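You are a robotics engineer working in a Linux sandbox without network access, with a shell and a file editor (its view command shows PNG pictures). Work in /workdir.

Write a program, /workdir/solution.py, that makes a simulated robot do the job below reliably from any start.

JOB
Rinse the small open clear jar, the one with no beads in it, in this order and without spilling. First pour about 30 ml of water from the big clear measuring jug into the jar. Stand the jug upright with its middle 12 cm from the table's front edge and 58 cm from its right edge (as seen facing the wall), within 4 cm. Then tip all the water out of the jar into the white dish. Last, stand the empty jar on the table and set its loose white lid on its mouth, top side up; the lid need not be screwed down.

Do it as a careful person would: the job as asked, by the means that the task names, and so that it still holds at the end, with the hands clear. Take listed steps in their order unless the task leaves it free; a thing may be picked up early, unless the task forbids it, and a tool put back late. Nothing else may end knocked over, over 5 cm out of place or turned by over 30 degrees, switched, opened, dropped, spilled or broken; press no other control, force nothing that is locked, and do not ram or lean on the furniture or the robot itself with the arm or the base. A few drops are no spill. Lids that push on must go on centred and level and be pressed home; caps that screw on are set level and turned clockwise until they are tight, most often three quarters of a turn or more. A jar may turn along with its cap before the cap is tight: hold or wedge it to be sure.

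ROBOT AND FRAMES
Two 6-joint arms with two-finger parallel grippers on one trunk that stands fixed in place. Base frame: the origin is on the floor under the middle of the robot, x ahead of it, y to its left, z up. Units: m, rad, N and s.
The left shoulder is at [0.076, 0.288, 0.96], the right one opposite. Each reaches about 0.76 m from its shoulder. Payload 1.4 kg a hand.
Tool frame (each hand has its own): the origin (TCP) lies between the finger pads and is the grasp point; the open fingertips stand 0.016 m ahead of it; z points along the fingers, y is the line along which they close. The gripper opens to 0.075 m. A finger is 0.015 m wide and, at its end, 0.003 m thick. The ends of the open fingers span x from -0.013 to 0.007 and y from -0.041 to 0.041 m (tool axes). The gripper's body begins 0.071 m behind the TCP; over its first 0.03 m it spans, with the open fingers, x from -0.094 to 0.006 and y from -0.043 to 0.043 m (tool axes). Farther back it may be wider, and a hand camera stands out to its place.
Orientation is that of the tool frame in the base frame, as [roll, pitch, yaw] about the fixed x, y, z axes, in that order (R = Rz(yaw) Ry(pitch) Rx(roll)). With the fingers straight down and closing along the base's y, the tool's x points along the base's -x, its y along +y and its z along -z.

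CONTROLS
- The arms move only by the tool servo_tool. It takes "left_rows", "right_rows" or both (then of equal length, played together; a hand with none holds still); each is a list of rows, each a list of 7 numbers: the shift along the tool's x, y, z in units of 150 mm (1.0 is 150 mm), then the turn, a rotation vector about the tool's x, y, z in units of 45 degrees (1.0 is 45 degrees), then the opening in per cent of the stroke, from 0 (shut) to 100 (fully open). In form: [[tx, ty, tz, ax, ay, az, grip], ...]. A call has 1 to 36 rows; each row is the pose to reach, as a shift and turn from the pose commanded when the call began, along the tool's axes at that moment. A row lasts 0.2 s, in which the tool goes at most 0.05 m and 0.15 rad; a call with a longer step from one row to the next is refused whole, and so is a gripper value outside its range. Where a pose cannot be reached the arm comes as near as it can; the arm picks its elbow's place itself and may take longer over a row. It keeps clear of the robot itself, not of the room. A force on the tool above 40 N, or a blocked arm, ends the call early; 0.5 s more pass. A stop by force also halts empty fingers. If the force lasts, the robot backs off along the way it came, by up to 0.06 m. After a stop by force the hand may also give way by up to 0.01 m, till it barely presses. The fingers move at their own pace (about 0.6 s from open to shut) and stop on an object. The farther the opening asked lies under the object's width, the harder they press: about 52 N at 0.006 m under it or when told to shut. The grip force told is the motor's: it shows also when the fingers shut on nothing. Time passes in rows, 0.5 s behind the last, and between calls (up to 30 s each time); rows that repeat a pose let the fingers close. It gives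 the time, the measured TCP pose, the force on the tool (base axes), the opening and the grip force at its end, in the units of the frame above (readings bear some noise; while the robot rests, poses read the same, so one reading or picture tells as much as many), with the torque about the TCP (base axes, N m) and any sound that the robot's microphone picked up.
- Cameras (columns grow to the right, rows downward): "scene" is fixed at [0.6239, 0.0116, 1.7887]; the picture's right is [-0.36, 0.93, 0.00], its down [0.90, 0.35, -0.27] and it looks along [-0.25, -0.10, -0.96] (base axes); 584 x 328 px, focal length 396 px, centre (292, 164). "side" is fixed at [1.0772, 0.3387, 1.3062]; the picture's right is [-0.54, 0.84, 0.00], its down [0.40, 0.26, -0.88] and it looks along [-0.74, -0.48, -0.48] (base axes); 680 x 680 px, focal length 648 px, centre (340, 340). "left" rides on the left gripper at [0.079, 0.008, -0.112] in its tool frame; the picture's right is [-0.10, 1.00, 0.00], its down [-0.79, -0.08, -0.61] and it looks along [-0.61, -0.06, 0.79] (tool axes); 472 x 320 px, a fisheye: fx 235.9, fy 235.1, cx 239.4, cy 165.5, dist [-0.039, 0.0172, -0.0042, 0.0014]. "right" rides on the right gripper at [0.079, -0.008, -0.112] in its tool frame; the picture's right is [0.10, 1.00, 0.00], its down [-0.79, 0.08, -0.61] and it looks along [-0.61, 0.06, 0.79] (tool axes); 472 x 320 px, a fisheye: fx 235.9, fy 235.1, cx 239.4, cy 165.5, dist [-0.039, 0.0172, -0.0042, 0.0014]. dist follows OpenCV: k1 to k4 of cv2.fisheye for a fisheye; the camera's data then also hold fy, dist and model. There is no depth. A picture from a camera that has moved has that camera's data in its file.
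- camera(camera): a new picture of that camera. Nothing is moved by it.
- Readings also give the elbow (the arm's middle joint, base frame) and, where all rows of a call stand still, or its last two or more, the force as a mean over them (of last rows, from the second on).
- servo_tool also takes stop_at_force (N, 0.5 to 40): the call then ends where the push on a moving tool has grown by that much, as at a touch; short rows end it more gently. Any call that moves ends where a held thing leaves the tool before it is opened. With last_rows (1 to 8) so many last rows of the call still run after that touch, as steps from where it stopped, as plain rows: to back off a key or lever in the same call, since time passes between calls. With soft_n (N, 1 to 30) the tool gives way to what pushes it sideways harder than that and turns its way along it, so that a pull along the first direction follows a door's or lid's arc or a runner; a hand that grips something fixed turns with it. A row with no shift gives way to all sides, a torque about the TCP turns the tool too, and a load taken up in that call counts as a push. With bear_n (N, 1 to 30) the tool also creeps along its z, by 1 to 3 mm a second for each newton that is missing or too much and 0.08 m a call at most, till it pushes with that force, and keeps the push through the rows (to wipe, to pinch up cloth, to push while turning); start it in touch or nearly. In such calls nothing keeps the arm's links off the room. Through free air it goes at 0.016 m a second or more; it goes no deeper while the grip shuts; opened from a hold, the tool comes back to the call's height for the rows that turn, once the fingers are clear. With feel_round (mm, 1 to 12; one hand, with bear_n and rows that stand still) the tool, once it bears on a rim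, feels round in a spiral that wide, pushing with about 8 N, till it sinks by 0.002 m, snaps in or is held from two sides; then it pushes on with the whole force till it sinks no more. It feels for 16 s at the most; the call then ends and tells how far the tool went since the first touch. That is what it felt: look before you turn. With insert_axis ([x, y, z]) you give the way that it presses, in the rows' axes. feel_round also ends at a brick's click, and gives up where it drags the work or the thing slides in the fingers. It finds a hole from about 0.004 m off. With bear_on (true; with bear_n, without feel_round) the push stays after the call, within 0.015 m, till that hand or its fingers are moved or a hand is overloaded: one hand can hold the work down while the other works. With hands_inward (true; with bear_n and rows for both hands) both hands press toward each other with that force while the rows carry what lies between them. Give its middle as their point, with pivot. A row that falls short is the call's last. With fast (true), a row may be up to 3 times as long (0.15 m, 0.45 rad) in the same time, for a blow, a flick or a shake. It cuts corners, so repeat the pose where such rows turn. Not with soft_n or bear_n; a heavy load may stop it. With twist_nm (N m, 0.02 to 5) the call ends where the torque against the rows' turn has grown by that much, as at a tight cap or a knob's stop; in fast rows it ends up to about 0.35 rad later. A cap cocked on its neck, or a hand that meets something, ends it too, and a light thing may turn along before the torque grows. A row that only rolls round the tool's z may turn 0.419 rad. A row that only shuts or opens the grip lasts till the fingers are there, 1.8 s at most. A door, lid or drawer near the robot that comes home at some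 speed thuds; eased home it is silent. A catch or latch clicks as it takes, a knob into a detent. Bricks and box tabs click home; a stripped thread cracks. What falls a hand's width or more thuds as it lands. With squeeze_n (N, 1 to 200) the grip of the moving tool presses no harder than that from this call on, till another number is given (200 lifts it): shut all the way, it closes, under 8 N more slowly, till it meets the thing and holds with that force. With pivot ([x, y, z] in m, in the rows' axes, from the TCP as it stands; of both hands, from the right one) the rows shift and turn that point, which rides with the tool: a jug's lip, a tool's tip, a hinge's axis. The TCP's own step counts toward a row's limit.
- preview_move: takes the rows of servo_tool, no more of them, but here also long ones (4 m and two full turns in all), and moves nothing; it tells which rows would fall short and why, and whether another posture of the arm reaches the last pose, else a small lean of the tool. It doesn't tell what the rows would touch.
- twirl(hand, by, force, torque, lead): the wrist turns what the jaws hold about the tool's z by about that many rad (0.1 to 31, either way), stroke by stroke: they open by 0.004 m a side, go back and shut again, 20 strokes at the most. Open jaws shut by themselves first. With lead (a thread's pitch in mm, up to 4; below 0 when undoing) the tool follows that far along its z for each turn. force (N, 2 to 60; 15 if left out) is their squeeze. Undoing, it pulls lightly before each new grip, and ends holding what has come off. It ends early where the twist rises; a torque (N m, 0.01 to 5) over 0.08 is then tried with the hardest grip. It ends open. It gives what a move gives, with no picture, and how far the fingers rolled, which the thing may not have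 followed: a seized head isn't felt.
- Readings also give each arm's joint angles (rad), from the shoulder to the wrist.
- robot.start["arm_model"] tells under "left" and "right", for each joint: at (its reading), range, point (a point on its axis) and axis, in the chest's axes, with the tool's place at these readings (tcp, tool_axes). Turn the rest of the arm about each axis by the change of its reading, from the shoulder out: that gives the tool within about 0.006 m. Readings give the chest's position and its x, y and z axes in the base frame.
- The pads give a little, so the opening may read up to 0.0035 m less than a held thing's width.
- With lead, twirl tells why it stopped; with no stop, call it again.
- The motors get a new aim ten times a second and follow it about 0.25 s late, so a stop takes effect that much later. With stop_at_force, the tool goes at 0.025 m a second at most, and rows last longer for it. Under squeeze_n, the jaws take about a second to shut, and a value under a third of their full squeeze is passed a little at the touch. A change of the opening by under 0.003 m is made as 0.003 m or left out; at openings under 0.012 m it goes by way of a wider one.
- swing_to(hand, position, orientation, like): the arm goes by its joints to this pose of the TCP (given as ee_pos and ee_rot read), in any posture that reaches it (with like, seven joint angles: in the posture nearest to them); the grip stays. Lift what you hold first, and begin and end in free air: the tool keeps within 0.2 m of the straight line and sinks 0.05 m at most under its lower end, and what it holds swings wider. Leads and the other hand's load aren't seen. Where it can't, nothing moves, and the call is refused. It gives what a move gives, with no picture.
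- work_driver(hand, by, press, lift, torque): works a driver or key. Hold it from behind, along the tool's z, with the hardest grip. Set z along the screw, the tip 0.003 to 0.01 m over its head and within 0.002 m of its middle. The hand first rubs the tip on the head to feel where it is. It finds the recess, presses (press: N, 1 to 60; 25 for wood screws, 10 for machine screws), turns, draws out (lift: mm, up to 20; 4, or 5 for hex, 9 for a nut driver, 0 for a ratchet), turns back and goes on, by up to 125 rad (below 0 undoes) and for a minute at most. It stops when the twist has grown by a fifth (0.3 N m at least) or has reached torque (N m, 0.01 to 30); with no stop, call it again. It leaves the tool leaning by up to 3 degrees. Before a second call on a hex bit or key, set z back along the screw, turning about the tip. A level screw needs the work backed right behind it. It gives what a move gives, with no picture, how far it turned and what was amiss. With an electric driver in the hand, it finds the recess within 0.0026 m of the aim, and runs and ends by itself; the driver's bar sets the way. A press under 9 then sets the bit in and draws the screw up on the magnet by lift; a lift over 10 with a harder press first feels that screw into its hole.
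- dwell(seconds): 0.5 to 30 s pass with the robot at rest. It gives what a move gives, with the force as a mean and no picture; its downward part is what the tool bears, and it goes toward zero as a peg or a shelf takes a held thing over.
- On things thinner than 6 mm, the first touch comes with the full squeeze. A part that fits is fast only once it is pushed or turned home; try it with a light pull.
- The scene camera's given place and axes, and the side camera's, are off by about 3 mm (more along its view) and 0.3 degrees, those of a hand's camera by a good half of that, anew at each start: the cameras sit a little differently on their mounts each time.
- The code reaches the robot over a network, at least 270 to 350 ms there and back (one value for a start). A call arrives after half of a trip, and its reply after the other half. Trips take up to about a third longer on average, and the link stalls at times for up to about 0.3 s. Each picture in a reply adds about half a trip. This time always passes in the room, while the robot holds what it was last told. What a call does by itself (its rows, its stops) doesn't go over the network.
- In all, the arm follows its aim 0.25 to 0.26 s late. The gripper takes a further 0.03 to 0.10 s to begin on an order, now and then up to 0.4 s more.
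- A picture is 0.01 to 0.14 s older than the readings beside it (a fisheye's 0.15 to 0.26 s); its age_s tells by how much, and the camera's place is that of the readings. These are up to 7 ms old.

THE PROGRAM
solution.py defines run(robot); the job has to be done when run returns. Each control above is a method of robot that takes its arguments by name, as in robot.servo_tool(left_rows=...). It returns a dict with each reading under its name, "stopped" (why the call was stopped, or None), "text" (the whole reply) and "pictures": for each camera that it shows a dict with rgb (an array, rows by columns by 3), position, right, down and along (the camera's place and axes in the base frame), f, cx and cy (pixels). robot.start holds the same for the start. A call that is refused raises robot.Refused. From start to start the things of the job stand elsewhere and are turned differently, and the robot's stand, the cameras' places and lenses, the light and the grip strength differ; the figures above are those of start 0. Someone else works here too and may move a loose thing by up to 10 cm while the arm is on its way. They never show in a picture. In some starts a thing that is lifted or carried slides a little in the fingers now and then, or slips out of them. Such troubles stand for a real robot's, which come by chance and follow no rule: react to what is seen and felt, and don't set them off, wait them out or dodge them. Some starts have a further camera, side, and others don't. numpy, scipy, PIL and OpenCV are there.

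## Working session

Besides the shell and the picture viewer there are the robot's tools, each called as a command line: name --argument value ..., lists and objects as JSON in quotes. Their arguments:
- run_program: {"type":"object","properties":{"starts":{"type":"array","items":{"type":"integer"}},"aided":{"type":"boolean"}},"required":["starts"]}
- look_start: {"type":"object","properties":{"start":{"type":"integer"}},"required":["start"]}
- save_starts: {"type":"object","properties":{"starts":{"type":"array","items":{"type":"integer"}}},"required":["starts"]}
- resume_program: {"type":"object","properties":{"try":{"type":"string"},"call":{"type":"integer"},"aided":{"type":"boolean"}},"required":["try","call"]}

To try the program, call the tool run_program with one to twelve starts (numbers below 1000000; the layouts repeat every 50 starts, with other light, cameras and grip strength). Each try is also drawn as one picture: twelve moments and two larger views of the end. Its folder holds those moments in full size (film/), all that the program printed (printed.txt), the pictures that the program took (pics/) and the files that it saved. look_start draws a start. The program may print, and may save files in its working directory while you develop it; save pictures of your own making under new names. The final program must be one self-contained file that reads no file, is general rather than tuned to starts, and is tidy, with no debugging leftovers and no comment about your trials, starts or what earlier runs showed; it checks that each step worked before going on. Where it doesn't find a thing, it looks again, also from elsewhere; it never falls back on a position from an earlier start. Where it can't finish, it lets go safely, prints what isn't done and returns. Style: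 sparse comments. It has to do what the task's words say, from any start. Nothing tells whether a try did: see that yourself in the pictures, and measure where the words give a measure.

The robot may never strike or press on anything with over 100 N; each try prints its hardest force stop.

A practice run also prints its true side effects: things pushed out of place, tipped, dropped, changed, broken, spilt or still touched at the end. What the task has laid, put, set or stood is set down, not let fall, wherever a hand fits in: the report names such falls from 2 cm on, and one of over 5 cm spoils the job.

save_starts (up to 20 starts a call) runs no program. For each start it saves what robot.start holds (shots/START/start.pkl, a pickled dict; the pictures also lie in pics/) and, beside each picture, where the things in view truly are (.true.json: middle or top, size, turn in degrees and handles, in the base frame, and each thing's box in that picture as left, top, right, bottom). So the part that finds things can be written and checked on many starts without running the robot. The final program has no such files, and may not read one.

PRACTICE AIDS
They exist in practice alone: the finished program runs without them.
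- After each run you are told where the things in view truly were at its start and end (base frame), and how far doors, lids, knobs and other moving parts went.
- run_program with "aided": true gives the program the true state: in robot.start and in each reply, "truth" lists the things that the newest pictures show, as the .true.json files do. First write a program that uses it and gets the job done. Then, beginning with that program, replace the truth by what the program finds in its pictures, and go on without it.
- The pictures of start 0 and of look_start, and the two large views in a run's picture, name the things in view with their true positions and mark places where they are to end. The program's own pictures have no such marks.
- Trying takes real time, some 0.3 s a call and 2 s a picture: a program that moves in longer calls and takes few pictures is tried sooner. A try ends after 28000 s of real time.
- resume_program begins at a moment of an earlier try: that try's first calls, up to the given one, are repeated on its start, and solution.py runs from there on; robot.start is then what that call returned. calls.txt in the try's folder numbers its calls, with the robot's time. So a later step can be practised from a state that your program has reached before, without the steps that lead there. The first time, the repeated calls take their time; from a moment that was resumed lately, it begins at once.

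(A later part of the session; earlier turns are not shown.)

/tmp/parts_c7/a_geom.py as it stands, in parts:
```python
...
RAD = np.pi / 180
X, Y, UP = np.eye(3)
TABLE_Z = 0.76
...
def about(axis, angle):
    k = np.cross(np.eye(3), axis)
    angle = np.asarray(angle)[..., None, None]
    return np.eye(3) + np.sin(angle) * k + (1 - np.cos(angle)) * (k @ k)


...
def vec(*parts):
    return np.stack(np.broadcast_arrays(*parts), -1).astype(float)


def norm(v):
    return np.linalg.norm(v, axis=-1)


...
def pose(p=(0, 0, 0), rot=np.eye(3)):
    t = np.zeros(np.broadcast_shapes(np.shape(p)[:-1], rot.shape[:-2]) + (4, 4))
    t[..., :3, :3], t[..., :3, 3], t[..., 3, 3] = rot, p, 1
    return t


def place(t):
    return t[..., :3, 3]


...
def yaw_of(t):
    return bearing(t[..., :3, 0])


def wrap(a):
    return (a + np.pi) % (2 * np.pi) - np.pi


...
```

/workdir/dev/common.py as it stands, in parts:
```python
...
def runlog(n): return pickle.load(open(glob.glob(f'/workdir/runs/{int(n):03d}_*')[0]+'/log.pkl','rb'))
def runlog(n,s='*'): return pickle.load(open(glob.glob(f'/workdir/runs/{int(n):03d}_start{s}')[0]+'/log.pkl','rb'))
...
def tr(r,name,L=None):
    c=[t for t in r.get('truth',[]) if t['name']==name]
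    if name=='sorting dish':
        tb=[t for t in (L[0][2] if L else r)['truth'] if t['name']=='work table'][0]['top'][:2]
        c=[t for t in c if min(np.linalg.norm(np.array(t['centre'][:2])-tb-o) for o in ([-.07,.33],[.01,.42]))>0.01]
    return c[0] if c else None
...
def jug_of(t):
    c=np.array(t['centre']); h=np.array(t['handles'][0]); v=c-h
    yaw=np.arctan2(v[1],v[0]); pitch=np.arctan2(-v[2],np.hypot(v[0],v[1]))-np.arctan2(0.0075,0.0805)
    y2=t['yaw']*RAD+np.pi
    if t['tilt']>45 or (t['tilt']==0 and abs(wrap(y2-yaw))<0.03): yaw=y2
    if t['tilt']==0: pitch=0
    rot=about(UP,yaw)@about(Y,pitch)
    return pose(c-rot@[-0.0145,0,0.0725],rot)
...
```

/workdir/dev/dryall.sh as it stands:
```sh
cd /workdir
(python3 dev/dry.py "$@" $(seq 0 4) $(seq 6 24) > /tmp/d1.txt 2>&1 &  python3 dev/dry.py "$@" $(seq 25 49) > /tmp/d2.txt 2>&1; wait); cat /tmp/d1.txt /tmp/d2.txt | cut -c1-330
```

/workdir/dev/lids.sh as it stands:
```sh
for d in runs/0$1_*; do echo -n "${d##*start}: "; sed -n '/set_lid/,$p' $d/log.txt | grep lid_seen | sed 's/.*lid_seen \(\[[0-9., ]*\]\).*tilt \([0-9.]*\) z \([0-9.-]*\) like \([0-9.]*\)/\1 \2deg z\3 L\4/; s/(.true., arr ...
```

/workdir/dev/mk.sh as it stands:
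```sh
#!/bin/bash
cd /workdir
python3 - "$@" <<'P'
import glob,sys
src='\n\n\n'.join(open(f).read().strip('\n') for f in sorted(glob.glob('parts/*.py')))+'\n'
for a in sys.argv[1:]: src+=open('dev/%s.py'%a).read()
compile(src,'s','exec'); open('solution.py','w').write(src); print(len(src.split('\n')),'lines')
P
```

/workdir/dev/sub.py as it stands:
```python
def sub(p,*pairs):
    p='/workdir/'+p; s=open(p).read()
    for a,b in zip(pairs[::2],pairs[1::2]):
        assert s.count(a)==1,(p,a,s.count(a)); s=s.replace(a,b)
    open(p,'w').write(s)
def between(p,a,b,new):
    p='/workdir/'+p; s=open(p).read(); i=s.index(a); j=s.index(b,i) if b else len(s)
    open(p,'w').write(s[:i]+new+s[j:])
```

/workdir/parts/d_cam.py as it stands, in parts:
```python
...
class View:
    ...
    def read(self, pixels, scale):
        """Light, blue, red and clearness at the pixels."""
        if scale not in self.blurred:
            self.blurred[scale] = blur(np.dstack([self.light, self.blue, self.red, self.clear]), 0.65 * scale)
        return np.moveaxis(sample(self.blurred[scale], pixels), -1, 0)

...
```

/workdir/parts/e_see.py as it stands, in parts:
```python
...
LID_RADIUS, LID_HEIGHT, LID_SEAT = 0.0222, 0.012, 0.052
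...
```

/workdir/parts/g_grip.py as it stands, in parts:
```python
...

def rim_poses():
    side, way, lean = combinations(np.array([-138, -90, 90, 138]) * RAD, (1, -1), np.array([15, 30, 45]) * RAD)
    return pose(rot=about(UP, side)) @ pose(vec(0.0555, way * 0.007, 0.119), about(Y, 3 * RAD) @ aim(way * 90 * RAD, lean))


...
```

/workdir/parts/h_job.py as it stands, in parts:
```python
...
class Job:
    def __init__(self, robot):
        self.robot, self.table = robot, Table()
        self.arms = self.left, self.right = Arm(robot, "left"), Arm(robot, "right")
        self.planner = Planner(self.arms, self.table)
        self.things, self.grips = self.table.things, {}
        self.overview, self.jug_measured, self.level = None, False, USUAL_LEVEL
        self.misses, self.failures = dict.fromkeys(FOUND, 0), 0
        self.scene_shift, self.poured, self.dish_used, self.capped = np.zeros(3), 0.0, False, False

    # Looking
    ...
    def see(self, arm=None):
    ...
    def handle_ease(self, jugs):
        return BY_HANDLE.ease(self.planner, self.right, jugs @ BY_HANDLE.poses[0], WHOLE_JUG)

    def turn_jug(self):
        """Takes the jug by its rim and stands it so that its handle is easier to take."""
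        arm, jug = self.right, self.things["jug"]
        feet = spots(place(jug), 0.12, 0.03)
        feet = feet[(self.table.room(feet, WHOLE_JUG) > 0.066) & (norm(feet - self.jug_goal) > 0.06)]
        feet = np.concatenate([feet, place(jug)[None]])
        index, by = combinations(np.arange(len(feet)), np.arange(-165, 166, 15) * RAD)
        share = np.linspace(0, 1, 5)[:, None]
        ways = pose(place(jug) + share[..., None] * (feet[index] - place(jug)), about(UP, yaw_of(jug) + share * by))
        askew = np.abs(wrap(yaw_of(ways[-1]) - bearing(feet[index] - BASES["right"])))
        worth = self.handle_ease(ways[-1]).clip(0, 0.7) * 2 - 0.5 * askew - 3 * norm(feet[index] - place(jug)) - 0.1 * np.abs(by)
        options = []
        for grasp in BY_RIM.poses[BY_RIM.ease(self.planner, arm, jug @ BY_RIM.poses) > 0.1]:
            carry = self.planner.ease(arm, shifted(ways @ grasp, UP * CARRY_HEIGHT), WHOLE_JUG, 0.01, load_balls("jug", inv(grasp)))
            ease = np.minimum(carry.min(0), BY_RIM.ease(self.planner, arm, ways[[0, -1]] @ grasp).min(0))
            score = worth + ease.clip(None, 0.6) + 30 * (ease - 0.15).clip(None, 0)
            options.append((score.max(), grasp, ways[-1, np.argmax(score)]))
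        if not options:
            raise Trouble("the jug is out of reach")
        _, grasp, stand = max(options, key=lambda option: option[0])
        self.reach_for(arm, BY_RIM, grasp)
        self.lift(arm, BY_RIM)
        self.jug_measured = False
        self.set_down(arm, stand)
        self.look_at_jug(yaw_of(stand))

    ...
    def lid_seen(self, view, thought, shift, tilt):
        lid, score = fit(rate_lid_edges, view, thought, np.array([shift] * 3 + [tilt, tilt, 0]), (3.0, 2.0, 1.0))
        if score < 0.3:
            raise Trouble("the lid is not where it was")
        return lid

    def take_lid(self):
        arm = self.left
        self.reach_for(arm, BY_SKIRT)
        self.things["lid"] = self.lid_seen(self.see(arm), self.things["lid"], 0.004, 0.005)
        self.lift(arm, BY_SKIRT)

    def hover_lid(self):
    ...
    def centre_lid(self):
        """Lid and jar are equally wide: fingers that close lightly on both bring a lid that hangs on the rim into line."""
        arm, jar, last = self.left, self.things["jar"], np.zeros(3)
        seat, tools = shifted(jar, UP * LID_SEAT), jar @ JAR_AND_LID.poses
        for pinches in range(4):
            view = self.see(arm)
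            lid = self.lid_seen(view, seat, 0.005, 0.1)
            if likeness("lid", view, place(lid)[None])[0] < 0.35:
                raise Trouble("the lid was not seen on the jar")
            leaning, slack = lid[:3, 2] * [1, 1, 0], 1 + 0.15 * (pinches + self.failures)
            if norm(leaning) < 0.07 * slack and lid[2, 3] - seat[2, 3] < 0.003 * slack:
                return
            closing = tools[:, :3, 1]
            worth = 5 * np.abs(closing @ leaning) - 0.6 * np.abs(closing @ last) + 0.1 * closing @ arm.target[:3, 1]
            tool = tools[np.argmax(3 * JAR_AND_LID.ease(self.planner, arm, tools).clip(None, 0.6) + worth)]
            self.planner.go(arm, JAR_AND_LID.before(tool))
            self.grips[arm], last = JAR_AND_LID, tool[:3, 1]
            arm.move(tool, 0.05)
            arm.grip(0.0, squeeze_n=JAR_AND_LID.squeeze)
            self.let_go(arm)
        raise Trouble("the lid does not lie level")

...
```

```bash
cd /workdir; export OMP_NUM_THREADS=1; python3 - <<'P'
exec(open('dev/sub.py').read())
sub('parts/g_grip.py','''def rim_poses():
    side, way, lean''','''def rim_poses():
    """The more the fingers lean, the farther back they touch the wall; they must touch it squarely, or the jug turns."""
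    side, way, lean''','vec(0.0555, way * 0.007, 0.119)','vec(0.0555, way * (0.022 * lean - 0.012), 0.119)')
sub('parts/h_job.py','''        worth = self.handle_ease(ways[-1]).clip(0, 0.7) * 2 - 0.5 * askew - 3 * norm(feet[index] - place(jug)) - 0.1 * np.abs(by)
''','''        handy = self.handle_ease(ways[-1] @ pose(rot=about(UP, np.array([[-6], [6]]) * RAD))).min(0)
        worth = 2 * handy.clip(0, 0.7) - 0.5 * askew - 3 * norm(feet[index] - place(jug)) - 0.1 * np.abs(by)
''')
P
dev/mk.sh; time bash dev/dryall.sh
```

```text
1533 lines
0 lRJlc; 1 Jlc; 2 t288 p46 cpu5 rim jug jarl (high jar 33) lid []
3 RJlc; 4 lRJlc; 6 t311 p47 cpu4 jarl rim jug jarl (high jar 42) lid []
7 lRJlc; 8 RJlc; 9 t322 p47 cpu4 jarl rim jug jarl (high jar 46) lid []
10 t323 p47 cpu4 jarl rim jug jarl (high jar 43) lid []
11 lRJlc; 12 t294 p47 cpu4 rim jug jarl (high jar 45) lid []
13 RJlc; 14 Jlc; 15 t245 p44 cpu3 jug jarl (high jar 39) lid []
16 lRJlc; 17 lRJlc; 18 lJlc; 19 RJlc; 20 t295 p47 cpu3 rim jug jarl (high jar 44) lid []
21 RJlc; 22 lJlc; 23 RJlc; 24 lRJlc; 25 lRJlc; 26 lJlc; 27 Jlc; 28 lRJlc; 29 RJlc; 30 lRJlc; 31 Jlc; 32 lJlc; 33 lRJlc; 34 RJlc; 35 t328 p48 cpu6 jarl rim jug jarl (high jar 50) lid []
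36 lJlc; 37 lJlc; 38 t290 p47 cpu3 rim jug jarl (high jar 49) lid []
39 lRJlc; 40 Jlc; 41 t288 p47 cpu3 rim jug jarl (high jar 42) lid []
42 lJlc; 43 t237 p43 cpu3 jug jarl (tilt jar 0.10) lid []
44 Jlc; 45 lRJlc; 46 t326 p47 cpu4 jarl rim jug jarl (high jar 39) lid []
47 t301 p47 cpu4 rim jug jarl (high jar 33) lid []
48 rRRJlc; 49 RJlc; 
real	1m34.984s
user	2m59.609s
sys	0m5.194s
```

```bash
cd /workdir; dev/mk.sh hooks
```

```text
1624 lines
```

run_program --starts '[89,70,98,78,79,81]' --aided true

```text
start 89: the program ran to its end; ended at 412 s after 162 calls; force stops 0; side effects: none; picture: runs/038_start89/film.png
truly, at the start (base frame, m): water jug middle [0.424, -0.228, 0.832], turned -64.0 degrees; spare bead jar middle [0.607, 0.066, 0.789], turned -175.0 degrees; work table top [0.75, 0.05, 0.76], turned -90.0 degrees; sorting dish middle [0.564, 0.284, 0.772], turned -79.0 degrees; jar lid middle [0.45, 0.15, 0.766], turned -90.0 degrees; sorting dish middle [0.68, 0.38, 0.772], turned -90.0 degrees; kitchen scale tare button middle [0.624, 0.615, 0.779], slid to -0.0 (shut 0.0, open 0.002); sorting dish middle [0.76, 0.47, 0.772], turned -90.0 degrees; round-nose pliers handle middle [0.632, -0.055, 0.766], turned to -0.0 degrees (shut 0.0, open 15.0); sponge middle [0.68, -0.48, 0.776]; brass bangle middle [0.72, -0.37, 0.762], turned -90.0 degrees; round-nose pliers middle [0.657, -0.051, 0.766], turned -90.0 degrees
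truly, at the end (base frame, m): water jug middle [0.469, -0.12, 0.832], turned -127.0 degrees; spare bead jar middle [0.449, 0.061, 0.789], turned 132.0 degrees; work table top [0.75, 0.05, 0.76], turned -90.0 degrees; sorting dish middle [0.564, 0.284, 0.772], turned -79.0 degrees; jar lid middle [0.449, 0.061, 0.818], turned -89.0 degrees
truly, parts that move: kitchen scale tare button slides from 0 (shut) to 2 (open) mm: -0 at the start, -0 to -0 on the way, -0 at the end; round-nose pliers handle turns from 0 (shut) to 15 (open) degrees: -0 at the start, -0 to -0 on the way, -0 at the end; bead drop turns from -125 (shut) to 125 (open) degrees: -101.1 at the start, -101.1 to -101.1 on the way, -101.1 at the end; flat-nose pliers handle turns from 0 (shut) to 24 (open) degrees: -0 at the start, -0 to -0 on the way, -0 at the end
About 30 ml are in the jar.
Done.

start 70: the program ran to its end; ended at 478 s after 198 calls; force stops 0; side effects: none; picture: runs/038_start70/film.png
truly, at the start (base frame, m): water jug middle [0.408, -0.192, 0.832], turned 40.0 degrees; spare bead jar middle [0.502, 0.028, 0.789], turned 21.0 degrees; work table top [0.7, 0.05, 0.76], turned -90.0 degrees; sorting dish middle [0.511, 0.214, 0.772], turned -156.0 degrees; jar lid middle [0.4, 0.15, 0.766], turned -90.0 degrees; brass bangle middle [0.67, -0.37, 0.762], turned -90.0 degrees; steel bangle middle [0.7, -0.285, 0.762], turned -90.0 degrees; sponge middle [0.63, -0.48, 0.776]; round-nose pliers handle middle [0.582, -0.055, 0.766], turned to -0.0 degrees (shut 0.0, open 15.0); round-nose pliers middle [0.607, -0.051, 0.766], turned -90.0 degrees; gift box lid middle [0.82, -0.31, 0.781], turned -90.0 degrees; gift box middle [0.82, -0.31, 0.773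], turned -90.0 degrees; phone middle [0.822, -0.104, 0.764], turned -105.0 degrees; ear hook middle [0.671, 0.07, 0.761], turned 9.0 degrees; flat-nose pliers middle [0.789, -0.014, 0.765], turned -90.0 degrees; flat-nose pliers handle middle [0.784, 0.025, 0.764], turned to -0.0 degrees (shut 0.0, open 24.0)
truly, at the end (base frame, m): water jug middle [0.428, -0.113, 0.832], turned -121.0 degrees; spare bead jar middle [0.389, 0.058, 0.789], turned -46.0 degrees; work table top [0.7, 0.05, 0.76], turned -90.0 degrees; sorting dish middle [0.511, 0.214, 0.772], turned -156.0 degrees; jar lid middle [0.389, 0.058, 0.818], turned -88.0 degrees
truly, parts that move: round-nose pliers handle turns from 0 (shut) to 15 (open) degrees: -0 at the start, -0 to -0 on the way, -0 at the end; flat-nose pliers handle turns from 0 (shut) to 24 (open) degrees: -0 at the start, -0 to -0 on the way, -0 at the end; cleaner start key slides from 0 (shut) to 2 (open) mm: -0 at the start, -0 to -0 on the way, -0 at the end; kitchen scale tare button slides from 0 (shut) to 2 (open) mm: -0 at the start, -0 to -0 on the way, -0 at the end
About 33 ml are in the jar.
While setting the lid on the jar: the lid does not lie level.
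Done.

start 98: the program ran to its end; ended at 413 s after 180 calls; force stops 0; side effects: none; picture: runs/038_start98/film.png
truly, at the start (base frame, m): water jug middle [0.66, -0.261, 0.832], turned 2.0 degrees; spare bead jar middle [0.651, -0.092, 0.789], turned 174.0 degrees; work table top [0.8, 0.0, 0.76], turned -90.0 degrees; sorting dish middle [0.492, 0.194, 0.772], turned 107.0 degrees; jar lid middle [0.5, 0.1, 0.766], turned -90.0 degrees
truly, at the end (base frame, m): water jug middle [0.514, -0.166, 0.832], turned -110.0 degrees; spare bead jar middle [0.478, 0.0, 0.789], turned -95.0 degrees; work table top [0.8, 0.0, 0.76], turned -90.0 degrees; sorting dish middle [0.492, 0.194, 0.772], turned 107.0 degrees; jar lid middle [0.478, 0.0, 0.818], turned -89.0 degrees
truly, parts that move: round-nose pliers handle turns from 0 (shut) to 15 (open) degrees: -0 at the start, -0 to -0 on the way, -0 at the end; bead drop turns from -125 (shut) to 125 (open) degrees: -101.1 at the start, -101.1 to -101.1 on the way, -101.1 at the end; bead drop turns from -125 (shut) to 125 (open) degrees: -67.2 at the start, -67.2 to -67.2 on the way, -67.2 at the end; bead drop turns from -125 (shut) to 125 (open) degrees: 101 at the start, 101 to 101 on the way, 101 at the end; flat-nose pliers handle turns from 0 (shut) to 24 (open) degrees: -0 at the start, -0 to -0 on the way, -0 at the end; bead drop turns from -125 (shut) to 125 (open) degrees: -24.5 at the start, -24.5 to -24.5 on the way, -24.5 at the end; bead drop turns from -125 (shut) to 133 (open) degrees: 125.6 at the start, 125.6 to 125.6 on the way, 125.6 at the end; bead drop turns from -136 (shut) to 125 (open) degrees: -128.7 at the start, -128.7 to -128.7 on the way, -128.7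 at the end
About 29 ml are in the jar.
Done.

start 78: the program ran to its end; ended at 546 s after 214 calls; force stops 0; side effects: none; picture: runs/038_start78/film.png
truly, at the start (base frame, m): water jug middle [0.549, -0.253, 0.832], turned 6.0 degrees; spare bead jar middle [0.492, 0.115, 0.789], turned 175.0 degrees; work table top [0.7, 0.05, 0.76], turned -90.0 degrees; sorting dish middle [0.533, 0.21, 0.772], turned -71.0 degrees; jar lid middle [0.4, 0.15, 0.766], turned -90.0 degrees; sponge middle [0.63, -0.48, 0.776]
truly, at the end (base frame, m): water jug middle [0.415, -0.117, 0.832], turned -122.0 degrees; spare bead jar middle [0.399, 0.059, 0.789], turned 102.0 degrees; work table top [0.7, 0.05, 0.76], turned -90.0 degrees; sorting dish middle [0.533, 0.21, 0.772], turned -71.0 degrees; jar lid middle [0.399, 0.059, 0.818], turned -91.0 degrees
truly, parts that move: kitchen scale tare button slides from 0 (shut) to 2 (open) mm: -0 at the start, -0 to -0 on the way, -0 at the end; round-nose pliers handle turns from 0 (shut) to 15 (open) degrees: -0 at the start, -0 to -0 on the way, -0 at the end; cleaner lid turns from 0 (shut) to 100 (open) degrees: -0 at the start, -0 to -0 on the way, -0 at the end; bead drop turns from -125 (shut) to 125 (open) degrees: -101.1 at the start, -101.1 to -101.1 on the way, -101.1 at the end; flat-nose pliers handle turns from 0 (shut) to 24 (open) degrees: -0 at the start, -0 to -0 on the way, -0 at the end; bead drop turns from -125 (shut) to 125 (open) degrees: -67.2 at the start, -67.2 to -67.2 on the way, -67.2 at the end; bead drop turns from -125 (shut) to 133 (open) degrees: 125.6 at the start, 125.6 to 125.6 on the way, 125.6 at the end; bead drop turns from -125 (shut) to 125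 (open) degrees: -114.6 at the start, -114.6 to -114.6 on the way, -114.6 at the end
While pouring 30 ml into the jar: the jug has slid too far in the fingers.
About 33 ml are in the jar.
Done.

start 79: the program ran to its end; ended at 349 s after 155 calls; force stops 0; side effects: none; picture: runs/038_start79/film.png
truly, at the start (base frame, m): water jug middle [0.391, -0.311, 0.832], turned 68.0 degrees; spare bead jar middle [0.377, 0.014, 0.789], turned -159.0 degrees; work table top [0.7, 0.0, 0.76], turned -90.0 degrees; sorting dish middle [0.555, 0.232, 0.772], turned 7.0 degrees; jar lid middle [0.4, 0.1, 0.766], turned -90.0 degrees; sorting dish middle [0.63, 0.33, 0.772], turned -90.0 degrees; round-nose pliers handle middle [0.582, -0.105, 0.766], turned to -0.0 degrees (shut 0.0, open 15.0); round-nose pliers middle [0.607, -0.102, 0.766], turned -90.0 degrees
truly, at the end (base frame, m): water jug middle [0.42, -0.167, 0.832], turned -118.0 degrees; spare bead jar middle [0.434, 0.022, 0.789], turned 144.0 degrees; work table top [0.7, 0.0, 0.76], turned -90.0 degrees; sorting dish middle [0.555, 0.232, 0.772], turned 7.0 degrees; jar lid middle [0.434, 0.022, 0.818], turned -90.0 degrees; kitchen scale tare button middle [0.574, 0.565, 0.779], slid to -0.0 (shut 0.0, open 0.002)
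truly, parts that move: round-nose pliers handle turns from 0 (shut) to 15 (open) degrees: -0 at the start, -0 to -0 on the way, -0 at the end; kitchen scale tare button slides from 0 (shut) to 2 (open) mm: -0 at the start, -0 to -0 on the way, -0 at the end; bead drop turns from -125 (shut) to 125 (open) degrees: -101.1 at the start, -101.1 to -101.1 on the way, -101.1 at the end; flat-nose pliers handle turns from 0 (shut) to 24 (open) degrees: -0 at the start, -0 to -0 on the way, -0 at the end; bead drop turns from -125 (shut) to 125 (open) degrees: -101.1 at the start, -101.1 to -101.1 on the way, -101.1 at the end; bead drop turns from -125 (shut) to 133 (open) degrees: 125.6 at the start, 125.6 to 125.6 on the way, 125.6 at the end; resin lamp key slides from 0 (shut) to 2 (open) mm: -0 at the start, -0 to -0 on the way, -0 at the end
About 29 ml are in the jar.
Done.

start 81: the program ran to its end; ended at 327 s after 143 calls; force stops 0; side effects: none; picture: runs/038_start81/film.png
truly, at the start (base frame, m): water jug middle [0.587, -0.171, 0.832], turned 176.0 degrees; spare bead jar middle [0.462, -0.03, 0.789], turned -57.0 degrees; work table top [0.8, 0.0, 0.76], turned -90.0 degrees; sorting dish middle [0.517, 0.202, 0.772], turned 137.0 degrees; jar lid middle [0.5, 0.1, 0.766], turned -90.0 degrees
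truly, at the end (base frame, m): water jug middle [0.518, -0.162, 0.832], turned -110.0 degrees; spare bead jar middle [0.495, -0.006, 0.789], turned 15.0 degrees; work table top [0.8, 0.0, 0.76], turned -90.0 degrees; sorting dish middle [0.517, 0.202, 0.772], turned 137.0 degrees; jar lid middle [0.495, -0.006, 0.818], turned -111.0 degrees
truly, parts that move: round-nose pliers handle turns from 0 (shut) to 15 (open) degrees: -0 at the start, -0 to -0 on the way, -0 at the end; flat-nose pliers handle turns from 0 (shut) to 24 (open) degrees: -0 at the start, -0 to -0 on the way, -0 at the end; kitchen scale tare button slides from 0 (shut) to 2 (open) mm: -0 at the start, -0 to -0 on the way, -0 at the end
About 27 ml are in the jar.
Done.
```

```bash
cd /workdir; bash dev/lids.sh 38; for s in 89 70 98 78; do echo "--- $s"; grep -E "jug \[|turn_jug|TROUBLE|lift jug|MOVED|SOUND" runs/038_start$s/log.txt | cut -c1-140; done; for s in 70; do sed -n '/end empty/,$p' runs/038_start$s/log.txt | cut -c1-170; done
```

```text
70: [0.74] 1.0deg z56.8 L1.00 [ 0., 0., 52.]), 0)|[0.75] 0.6deg z57.9 L1.00 [ 0., 0., 52.]), 0)|[0.63] 2.3deg z58.0 L0.59 [ 0., 0., 52.]), 0)|[0.74] 0.7deg z56.4 L1.00 [ 0., 0., 52.]), 0)|[0.74] 1.6deg z57.4 L1.00 [ 0., 0., 52.]), 0)|[0.75] 1.4deg z56.5 L1.00 [ 0., 0., 52.]), 0)|[0.6] 3.0deg z56.2 L0.67 [ 0., 0., 52.]), 0)|
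78: [0.74] 0.6deg z53.0 L1.00 [ 0., 0., 52.]), 0)|
79: [0.8] 2.1deg z52.7 L1.00 [ 0., 0., 52.]), 0)|
81: [0.77] 1.5deg z52.6 L1.00 [ 0., 0., 52.]), 0)|
89: [0.73] 10.0deg z51.7 L1.00 [ 2., 1., 55.]), 10)|[0.75] 2.7deg z50.4 L1.00 [ 0., 0., 52.]), 0)|
98: [0.78] 1.3deg z54.4 L1.00 [ 0., 0., 52.]), 0)|
--- 89
19 t48 jug [ 3.1  0.3 -1.2] yaw 1.8 level 0.0376 onset 61.4
36 t104 lift jug right w 0.0053 weight 6.1 track [1.2 2.6 0.8]
46 t128 jug [ 4.5 -1.2 -0.5] yaw -0.7 level 0.0373 onset 61.4
46 t128 == end turn_jug
59 t174 lift jug right w 0.0192 weight 6.0 track [2.6 0.2 1.9]
62 t180 watch_jug [0.31, 0.61, 0.62, 0.61] tilt 14.5 true 14.2 lip err [-2.8 -2.9  3. ] true lip-jar [-37.3   0.1 159.1]
65 t186 watch_jug [0.59, 0.58, 0.59, 0.59] tilt 33.1 true 33.6 lip err [-1.6 -6.   5.9] true lip-jar [-14.7   0.  124.9]
68 t191 watch_jug [0.49, 0.46, 0.48, 0.5] tilt 47.6 true 51.5 lip err [-1.3 -3.5 13.7] true lip-jar [-3.2 -1.8 87.9]
71 t195 watch_jug [0.61, 0.63, 0.59, 0.61] tilt 60.5 true 60.7 lip err [-3.1 -3.3  4.7] true lip-jar [-1.8 -3.2 66.5]
--- 70
18 t45 jug [ 2.1  1.3 -1.7] yaw 0.7 level 0.0333 onset 63.0
25 t66 lift jug right w 0.0054 weight 5.2 track [1.7 1.2 2.2]
35 t100 jug [ 0.5  1.2 -1.7] yaw 0.3 level 0.0352 onset 62.2
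35 t100 == end turn_jug
47 t134 lift jug right w 0.0192 weight 5.0 track [3.3 1.3 5. ]
50 t142 watch_jug [0.47, 0.55, 0.55, 0.55] tilt 15.2 true 16.5 lip err [-7.4 -6.3  9.5] true lip-jar [-35.9  -2.6 149.1]
53 t148 watch_jug [0.63, 0.63, 0.62, 0.59] tilt 33.6 true 34.9 lip err [-5.4 -5.6 10.6] true lip-jar [-14.4  -0.1 117.2]
56 t154 watch_jug [0.64, 0.66, 0.65, 0.56] tilt 53.9 true 53.2 lip err [-4.6 -5.8  4. ] true lip-jar [-5.4  0.2 81.5]
59 t158 watch_jug [0.7, 0.7, 0.7, 0.67] tilt 58.7 true 57.4 lip err [-5.3 -5.2  2.7] true lip-jar [-0.4 -0.2 76.7]
179 t418 TROUBLE in cap : the lid does not lie level
--- 98
17 t40 jug [4.4 1.7 0.1] yaw -0.9 level 0.0299 onset 64.7
34 t95 lift jug right w 0.0065 weight 5.7 track [2.8 2.7 3. ]
43 t118 jug [2.6 2.3 0.9] yaw 3.8 level 0.0315 onset 63.8
43 t118 == end turn_jug
49 t132 lift jug right w 0.0062 weight 5.5 track [ 3.2 -0.3  5.1]
58 t158 jug [1.3 2.6 1. ] yaw 0.1 level 0.0329 onset 63.4
58 t158 == end turn_jug
70 t194 lift jug right w 0.0192 weight 5.1 track [3.2 0.2 7.3]
73 t199 watch_jug [0.84, 0.85, 0.85, 0.85] tilt 15.9 true 15.1 lip err [-0.4  2.6  2.7] true lip-jar [-29.2  -4.3 156.5]
76 t204 watch_jug [0.85, 0.85, 0.85, 0.85] tilt 35.8 true 33.9 lip err [2.5 1.8 0.6] true lip-jar [-20.6  -5.  127.1]
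79 t209 watch_jug [0.85, 0.85, 0.84, 0.83] tilt 53.0 true 51.8 lip err [ 1.8 -0.4  2. ] true lip-jar [-7.4 -3.4 94.3]
82 t212 watch_jug [0.88, 0.88, 0.87, 0.86] tilt 59.4 true 58.8 lip err [ 4.4 -1.4  2.3] true lip-jar [-3.  -1.1 78.1]
--- 78
17 t43 jug [-1.1  1.6  1.5] yaw -0.7 level 0.0389 onset 61.0
34 t100 lift jug right w 0.0053 weight 6.4 track [3.3 1.  1.3]
44 t135 jug [-1.5  2.8  0.1] yaw -0.4 level 0.0390 onset 61.0
44 t135 == end turn_jug
56 t170 lift jug right w 0.0194 weight 5.7 track [1.7 0.2 2.4]
59 t178 watch_jug [0.17, 0.34, 0.33, 0.33] tilt 22.5 true 29.5 lip err [-0.2 26.1 56.2] true lip-jar [-34.1 -25.3 114.7]
62 t185 TROUBLE in watch_jug : the jug has slid too far in the fingers
76 t232 jug [-5.8  0.1  3.7] yaw 2.8 level 0.0402 onset 60.3
83 t256 lift jug right w 0.0049 weight 6.0 track [-1.3  1.9  1.7]
92 t276 jug [-8.4 -0.9  6. ] yaw 2.0 level 0.0419 onset 59.9
92 t276 == end turn_jug
105 t315 lift jug right w 0.0198 weight 6.0 track [2.6 0.5 4.2]
108 t321 watch_jug [0.24, 0.55, 0.54, 0.46, 0.67, 0.68, 0.66, 0.68] tilt 14.8 true 14.3 lip err [-3.4  5.4  4.2] true lip-jar [-23.2  -7.5 1
111 t326 watch_jug [0.64, 0.68, 0.66, 0.65] tilt 35.4 true 32.2 lip err [0.2 5.6 0.5] true lip-jar [-16.7  -8.5 130.6]
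114 t332 watch_jug [0.49, 0.61, 0.6, 0.49] tilt 46.0 true 45.6 lip err [-3.5  1.9  4.3] true lip-jar [ -4.9  -5.  101.2]
117 t336 watch_jug [0.74, 0.74, 0.74, 0.74] tilt 56.9 true 55.4 lip err [-5.2  3.8  1.9] true lip-jar [-0.7 -7.1 80.3]
138 t298 == end empty
140 t306 confirm lid True 0.69/0.69 [-3.9 -3.3  0.9]
141 t310 reach lid track [ 0.7 -0.7  2. ]
142 t310 lid_seen [0.57] [-4.6 -3.1  0.9] tilt 0.1 z 1.3 like 0.51 ('true', array([15., 91.,  0.]), 0)
144 t315 lift lid left w 0.0442 weight 0.0 track [-1.1  0.3 -2.2]
146 t319 lid_seen [0.52] [-3.9 -3.4  1. ] tilt 0.5 z 75.4 like 0.05 ('true', array([-3., -5., 74.]), 0)
146 t319 confirm jar True 0.36/0.36 [-0.4 -4.1 -3.4]
146 t319   held lid - jar [-6.5 -4.3 78.5]
155 t352 set_lid jar [-8.4 -3.1 -3.4]
156 t352 lid_seen [0.74] [-3.5 -5.7  1.4] tilt 1.0 z 56.8 like 1.00 ('true', array([ 0.,  0., 52.]), 0)
162 t365 lid_seen [0.75] [-4.1 -4.7  2.4] tilt 0.6 z 57.9 like 1.00 ('true', array([ 0.,  0., 52.]), 0)
168 t383 lid_seen [0.63] [-5.7 -1.9  2.6] tilt 2.3 z 58.0 like 0.59 ('true', array([ 0.,  0., 52.]), 0)
174 t400 lid_seen [0.74] [-1.9 -4.6  0.9] tilt 0.7 z 56.4 like 1.00 ('true', array([ 0.,  0., 52.]), 0)
179 t418 TROUBLE in cap : the lid does not lie level
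182 t429 survey {'dish': [-3.0, -3.0, 1.0], 'jug': [-5.0, -8.0, 0.0], 'jar': [-4.0, 1.0, -3.0]}
182 t429 == end recover
184 t435 lid_seen [0.74] [-4.3 -4.1  2. ] tilt 1.6 z 57.4 like 1.00 ('true', array([ 0.,  0., 52.]), 0)
190 t448 lid_seen [0.75] [-3.7 -6.   1. ] tilt 1.4 z 56.5 like 1.00 ('true', array([ 0.,  0., 52.]), 0)
196 t466 lid_seen [0.6] [-5.3 -3.5  0.8] tilt 3.0 z 56.2 like 0.67 ('true', array([ 0.,  0., 52.]), 0)
198 t478 == end cap
```

View /workdir/runs/038_start70/film.png

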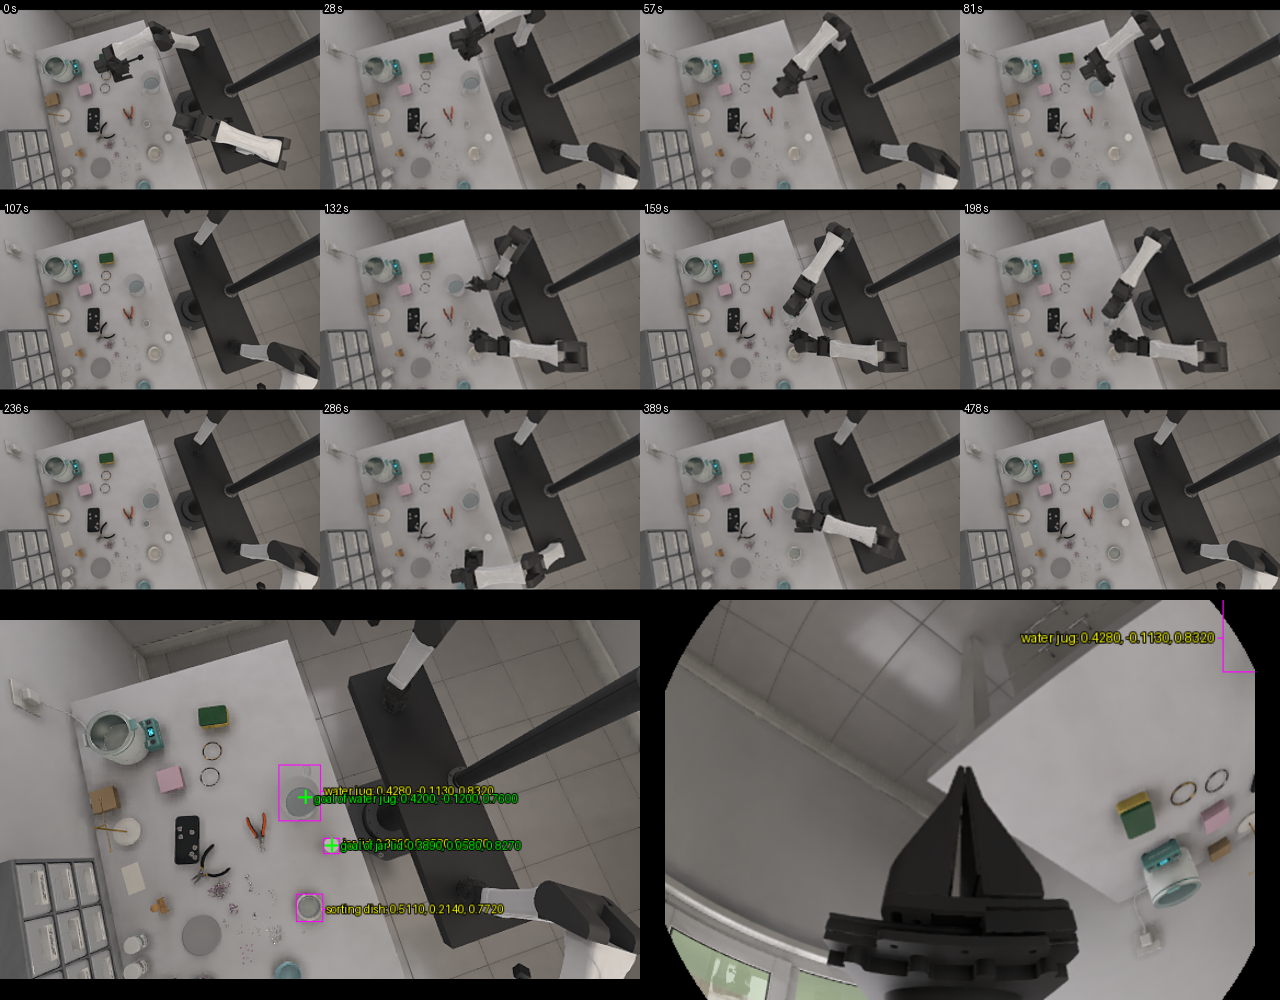

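```bash
cd /workdir; python3 - <<'P'
import glob,re,numpy as np
rows=[]
for d in sorted(glob.glob('runs/03[3-8]_*')):
    try: L=open(d+'/log.txt').read().split('\n')
    except: continue
    num=lambda s:[float(x) for x in re.findall(r'-?\d+\.?\d*',s)]
    tab=jar=None
    for i,l in enumerate(L):
        if 'reach lid' in l and 'lid_seen' in L[i+1]: tab=num(re.findall(r'\[(.*?)\]',L[i+1])[1])[2]; jar=None
        if 'held lid - jar' in l: hov=num(re.findall(r'\[(.*?)\]',L[i-2])[1])[2]
        if 'set_lid jar' in l: jar=num(re.findall(r'\[(.*?)\]',l)[0])[2]
        if 'lid_seen' in l and jar is not None and 'true' in l:
            e=num(re.findall(r'\[(.*?)\]',l)[1])[2]; t=num(l[l.index('true'):])
            rows.append((tab,jar,hov,e,t[2],t[3]))
R=np.array(rows); print(len(R))
for n,ref in (('table',R[:,0]),('jar',R[:,1]),('mean',(R[:,0]+R[:,1])/2),('max',np.maximum(R[:,0],R[:,1])),('zero',0*R[:,0])):
    x=R[:,3]-ref; print(n,x.mean().round(2),x.std().round(2),x.min().round(1),x.max().round(1))
print(R[R[:,4]>52.5])
P
```

```text
47Traceback (most recent call last):
  File "<stdin>", line 16, in <module>
TypeError: unsupported operand type(s) for +: 'NoneType' and 'float'
```

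```bash
cd /workdir; python3 - <<'P'
import glob,re,numpy as np
rows=[]
for d in sorted(glob.glob('runs/03[3-8]_*')):
    try: L=open(d+'/log.txt').read().split('\n')
    except: continue
    num=lambda s:[float(x) for x in re.findall(r'-?\d+\.?\d*',s)]
    tab=jar=None
    for i,l in enumerate(L):
        if 'reach lid' in l and 'lid_seen' in L[i+1]: tab=num(re.findall(r'\[(.*?)\]',L[i+1])[1])[2]; jar=None
        if 'held lid - jar' in l: hov=num(re.findall(r'\[(.*?)\]',L[i-2])[1])[2]
        if 'set_lid jar' in l: jar=num(re.findall(r'\[(.*?)\]',l)[0])[2]
        if 'lid_seen' in l and jar is not None and 'true' in l and tab is not None:
            e=num(re.findall(r'\[(.*?)\]',l)[1])[2]; t=num(l[l.index('true'):])
            rows.append((tab,jar,hov,e,t[2],t[3]))
R=np.array(rows); print(len(R))
for n,ref in (('table',R[:,0]),('jar',R[:,1]),('mean',(R[:,0]+R[:,1])/2),('max',np.maximum(R[:,0],R[:,1])),('zero',0*R[:,0])):
    x=R[:,3]-ref; print(n,x.mean().round(2),x.std().round(2),x.min().round(1),x.max().round(1))
print(R[R[:,4]>52.5])
P
```

```text
43
table 1.42 1.2 -0.7 4.4
jar 1.69 2.16 -3.3 6.0
mean 1.56 1.08 -1.2 3.8
max 0.38 1.18 -3.3 2.3
zero 1.32 1.59 -1.5 4.7
[[-0.7  1.6 -1.   1.1 56.  11. ]
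 [-0.7  1.4  0.3  0.7 55.  11. ]
 [ 1.   2.9  1.7  2.6 56.  11. ]
 [ 0.   4.6  1.2  1.3 55.  10. ]]
```

```bash
cd /workdir; export OMP_NUM_THREADS=1; cat dev/common.py | head -60; python3 - <<'P'
exec(open('dev/sub.py').read())
sub('parts/h_job.py','''        self.things["lid"] = self.lid_seen(self.see(arm), self.things["lid"], 0.004, 0.005)
''','''        self.things["lid"] = self.lid_seen(self.see(arm), self.things["lid"], 0.004, 0.005)
        self.seen_table_z = self.things["lid"][2, 3]
''','''            leaning, slack = lid[:3, 2] * [1, 1, 0], 1 + 0.15 * (pinches + self.failures)
            if norm(leaning) < 0.07 * slack and lid[2, 3] - seat[2, 3] < 0.003 * slack:
''','''            leaning, proud = lid[:3, 2] * [1, 1, 0], lid[2, 3] - LID_SEAT - (jar[2, 3] + self.seen_table_z) / 2
            if max(norm(leaning) / 0.07, proud / 0.004) < 1 + 0.15 * (pinches + self.failures):
''','''        self.scene_shift, self.poured, self.dish_used, self.capped = np.zeros(3), 0.0, False, False
''','''        self.scene_shift, self.seen_table_z = np.zeros(3), TABLE_Z
        self.poured, self.dish_used, self.capped = 0.0, False, False
''')
P
```

```text
import pickle,json,glob,os,sys
for f in sorted(glob.glob('/workdir/parts/*.py')): exec(compile(open(f).read(),f,'exec'))
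np.set_printoptions(legacy='1.25')
np.set_printoptions(precision=4,suppress=True,linewidth=180)
STARTS=sorted(int(x) for x in os.listdir('/workdir/shots') if os.path.exists(f'/workdir/shots/{x}/start.pkl'))
def load(s):
    d=pickle.load(open(f'/workdir/shots/{s}/start.pkl','rb')); T={}
    for f in glob.glob(f'/workdir/shots/{s}/pics/*.true.json'):
        for t in json.load(open(f))['things']:
            if t['name']=='sorting dish': T.setdefault('dishes',[]).append(t)
            else: T[t['name']]=t
    tb=np.array(T['work table']['top'][:2])
    T['sorting dish']=[t for t in T['dishes'] if min(np.linalg.norm(np.array(t['centre'][:2])-tb-o) for o in ([-.07,.33],[.01,.42]))>0.01][0]
    return d,T
def big(rgb,k): return cv2.resize(np.ascontiguousarray(rgb[:,:,::-1]),None,fx=k,fy=k,interpolation=cv2.INTER_CUBIC)
def dots(im,uv,k,col=(0,0,255),r=1,off=(0,0)):
    for u,v in np.asarray(uv).reshape(-1,2):
        if abs(u)<5000 and abs(v)<5000: cv2.circle(im,(int(round(((u-off[0]+0.5)*k-0.5)*8)),int(round(((v-off[1]+0.5)*k-0.5)*8))),int(r*8),col,-1,cv2.LINE_AA,3)
def grid(ims,nc,f='/workdir/dev/m.png'):
    H=max(i.shape[0] for i in ims); W=max(i.shape[1] for i in ims)
    ims=[cv2.copyMakeBorder(i if i.ndim==3 else cv2.cvtColor(i,cv2.COLOR_GRAY2BGR),0,H-i.shape[0],0,W-i.shape[1],0) for i in ims]
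    while len(ims)%nc: ims.append(ims[0]*0)
    cv2.imwrite(f,np.vstack([np.hstack(ims[i:i+nc]) for i in range(0,len(ims),nc)]))
def label(im,t): cv2.putText(im,str(t),(4,16),0,0.5,(0,255,255),1); return im
def runlog(n): return pickle.load(open(glob.glob(f'/workdir/runs/{int(n):03d}_*')[0]+'/log.pkl','rb'))
def runlog(n,s='*'): return pickle.load(open(glob.glob(f'/workdir/runs/{int(n):03d}_start{s}')[0]+'/log.pkl','rb'))
def tool_of(r,side): return pose(r[side+'_ee_pos'],Rotation.from_euler('xyz',r[side+'_ee_rot']).as_matrix())
def tr(r,name,L=None):
    c=[t for t in r.get('truth',[]) if t['name']==name]
    if name=='sorting dish':
        tb=[t for t in (L[0][2] if L else r)['truth'] if t['name']=='work table'][0]['top'][:2]
        c=[t for t in c if min(np.linalg.norm(np.array(t['centre'][:2])-tb-o) for o in ([-.07,.33],[.01,.42]))>0.01]
    return c[0] if c else None
def moves(L,side):
    C=tool_of(L[0][2],side); q=joints(side,C); out=[]
    for i,(n,kw,r,nt) in enumerate(L):
        if n!='servo_tool': continue
        rows=kw.get(side+'_rows'); qn=joints(side,tool_of(r,side))
        if rows:
            path=[joints(side,C@pose(np.array(w[:3])*0.15,turn(np.array(w[3:6])*np.pi/4))) for w in rows]
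            w=rows[-1]; C=C@pose(np.array(w[:3])*0.15,turn(np.array(w[3:6])*np.pi/4))
            out.append((i,np.array(path),q,qn))
        q=qn
    return out

def ring(radius,z,n=36): a=np.arange(n)*2*np.pi/n; return vec(radius*np.cos(a),radius*np.sin(a),z)
class Fake:
    def __init__(s,st): s.start=st
def arm_of(r,side,skew=None):
    A=Arm(Fake(r),side)
    if skew is not None: A.calibrate(skew)
    return A
def views(L,cam,skew=None):
    out=[]; last=L[0][2]
    for i,(n,kw,r,nt) in enumerate(L):
        if 'left_ee_pos' in r: last=r
        if cam in r.get('pictures',{}): out.append((i,View(r['pictures'][cam],arm_of(last,cam,skew) if cam in('left','right') else None),r))
    return out

def jug_of(t):
```

```bash
cd /workdir; export OMP_NUM_THREADS=1; sed -n 60,120p dev/common.py; python3 - <<'P'
exec(open('dev/common.py').read())
for s in (89,70,98,78):
    L=runlog(38,s); prev=''
    for i,(n,kw,r,nt) in enumerate(L):
        w=nt.get('where','')
        if 'turn_jug/look_at_jug' in w and n=='camera' and prev!='x':
            t=tr(r,'water jug'); prev='x'
            if t: J=jug_of(t); P=nt['things']['jug']; print(s,i,'yaw err %.1f'%(wrap(yaw_of(J)-yaw_of(P))/RAD),(place(J)-place(P))*1e3)
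        if 'look_at_jug' not in w: prev=''
P
```

```text
def jug_of(t):
    c=np.array(t['centre']); h=np.array(t['handles'][0]); v=c-h
    yaw=np.arctan2(v[1],v[0]); pitch=np.arctan2(-v[2],np.hypot(v[0],v[1]))-np.arctan2(0.0075,0.0805)
    y2=t['yaw']*RAD+np.pi
    if t['tilt']>45 or (t['tilt']==0 and abs(wrap(y2-yaw))<0.03): yaw=y2
    if t['tilt']==0: pitch=0
    rot=about(UP,yaw)@about(Y,pitch)
    return pose(c-rot@[-0.0145,0,0.0725],rot)
def things_of(T):
    return dict(jug=jug_of(T['water jug']),**{k:standing(*T[n]['centre'][:2]) for k,n in(('jar','spare bead jar'),('lid','jar lid'),('dish','sorting dish')) if n in T})
def plot(series,xr,yr,size=(400,160),title=''):
    im=np.full((size[1],size[0],3),255,'u1'); f=lambda x,y: np.stack([(np.asarray(x)-xr[0])/(xr[1]-xr[0])*size[0],(1-(np.asarray(y)-yr[0])/(yr[1]-yr[0]))*size[1]],-1).clip(-5000,5000).astype(np.int32)
    cv2.polylines(im,[f([0,0],yr)],False,(200,200,200)); cv2.polylines(im,[f(xr,[0,0])],False,(200,200,200))
    for x,y,col in series: cv2.polylines(im,[f(x,y)],False,col,1,cv2.LINE_AA)
    cv2.rectangle(im,(0,0),(size[0]-1,size[1]-1),(0,0,0)); cv2.putText(im,str(title),(4,14),0,0.45,(0,0,0),1); return im
COL={'left':(0,160,0),'right':(255,0,0),'scene':(0,0,255)}

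def logview(L,i):
    n,kw,r,nt=L[i]; cam=kw['camera']; arms={}
    for side,a in nt['arms'].items():
        A=arm_of(L[0][2],side,a['skew']); A.q=a['q']; A.reading=a['reading']; A.width=a['width']; A.holds=a['holds']; A.held=a['held']; arms[side]=A
    v=View(r['pictures'][cam],arms.get(cam))
    for side,A in arms.items():
        if side!=cam: v.mask_balls(*A.balls(A.q,load=LOADS[None]))
    if cam=='scene': v.at=shifted(v.at,nt.get('shift',0))
    v.arms=arms; v.nt=nt; return v
NAMES={'jug':'water jug','jar':'spare bead jar','lid':'jar lid','dish':'sorting dish'}
def true_at(L,i,n):
    for j in range(i,-1,-1):
        t=tr(L[j][2],NAMES[n],L)
        if t: return jug_of(t) if n=='jug' else pose(np.array(t['centre'])-UP*dict(jar=.029,lid=.006,dish=.0115)[n])
def cams(L,where): return [i for i,(n,kw,r,nt) in enumerate(L) if n=='camera' and nt['where'].endswith(where+'/see')]
def draw_jug(im,v,P,k,c,off=(0,0)):
    eyes=apply(inv(P),place(v.at))[None]; h=np.linspace(0.005,0.135,20)
    for pts in(jug_ring(np.array(JUG_HEIGHT),np.linspace(-np.pi,np.pi,60)),circle(.0505,.002,40),outline(h[:,None]*UP,eyes,jug_radius(h)[:,None]).reshape(-1,3),outline(HANDLE,eyes,np.array([0.005,0.0105,0.005])).reshape(-1,3)):
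        dots(im,v.project(apply(P,pts)),k,c,0.7,off)
def job_at(L,i):
    """A Job in the state noted with call i (before that call's reply was taken)."""
    J=Job(Fake(L[0][2])); nt=L[i][3]; J.things.update({k:v.copy() for k,v in nt['things'].items()}); J.level=nt['level']
    for A in J.arms:
        a=nt['arms'][A.side]; A.calibrate(a['skew'])
        for k in('q','goal','bias','held','holds','weight','reading','width'): setattr(A,k,a[k])
        A.opening=A.width
    tb=tr(L[0][2],'work table'); J.table.front=tb['top'][0]-tb['size'][1]/2-.03 if tb else .3; J.table.right=tb['top'][1]-tb['size'][0]/2-.03 if tb else -.7
    k=[j for j in range(1,i) if L[j][0]=='camera' and L[j][1]['camera']=='scene' and L[j][3]['where'] in('prepare/see','recover/see')][-1]
    J.overview=logview(L,k); keep=dict(J.things); J.things.update(L[k+1][3]['things']); J.table.map_clutter(J.overview); J.things.clear(); J.things.update(keep)
    return J
def limits(J,arm,q,skip=(),opening=None,load=None):
    s=J.planner; centres,radii=arm.balls(q,opening,load); posts=s.table.posts(skip)
    aside=norm(centres[...,None,:2]-posts[:,:2])-posts[:,2]; above=centres[...,2:]-posts[:,3]
    things=(np.hypot(aside.clip(0),above.clip(0))+np.maximum(aside,above).clip(None,0)).min(-1); h=centres[...,2]-TABLE_Z
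    o=[a for a in J.arms if a is not arm][0]; oc,orad=o.balls(o.q)
    G=dict(things=things,table=h+.014,clutter=np.maximum(h-CLUTTER_HEIGHT,s.table.bare(centres))+.022,mount=np.maximum(centres[...,0]-MOUNT_FRONT,centres[...,2]-MOUNT_TOP),other=(norm(centres[...,None,:]-oc)-orad).min(-1))
    for k,g in G.items(): print('%8s'%k,((g-radii).min(-1)*1e3).round().astype(int))
    print('  margin',(margin(q)*100).round().astype(int))
def confs():
    D=pickle.load(open('/tmp/conf.pkl','rb'))
    for d in D:
        v=View.__new__(View); v.__dict__.update(d['v']); red,green,blue=np.moveaxis(np.log(v.rgb.astype(np.float32)+12),-1,0)
        v.light,v.blue,v.red=(red+green+blue)/3,blue-red,red-(green+blue)/2; v.blurred={}; v.dish_used=False; d['v']=v
        yield d
89 44 yaw err -2.8 [0.3511 3.9487 1.1682]
70 33 yaw err -2.7 [  5.4227 -11.4517   1.6648]
98 41 yaw err -6.1 [ 0.9512 -4.0435 -0.0787]
98 56 yaw err -7.8 [-2.2969 -1.155  -0.8564]
78 42 yaw err -0.3 [ 1.8241 -1.9561 -1.4673]
78 90 yaw err 1.2 [ 2.6775  1.4073 -3.6567]
```

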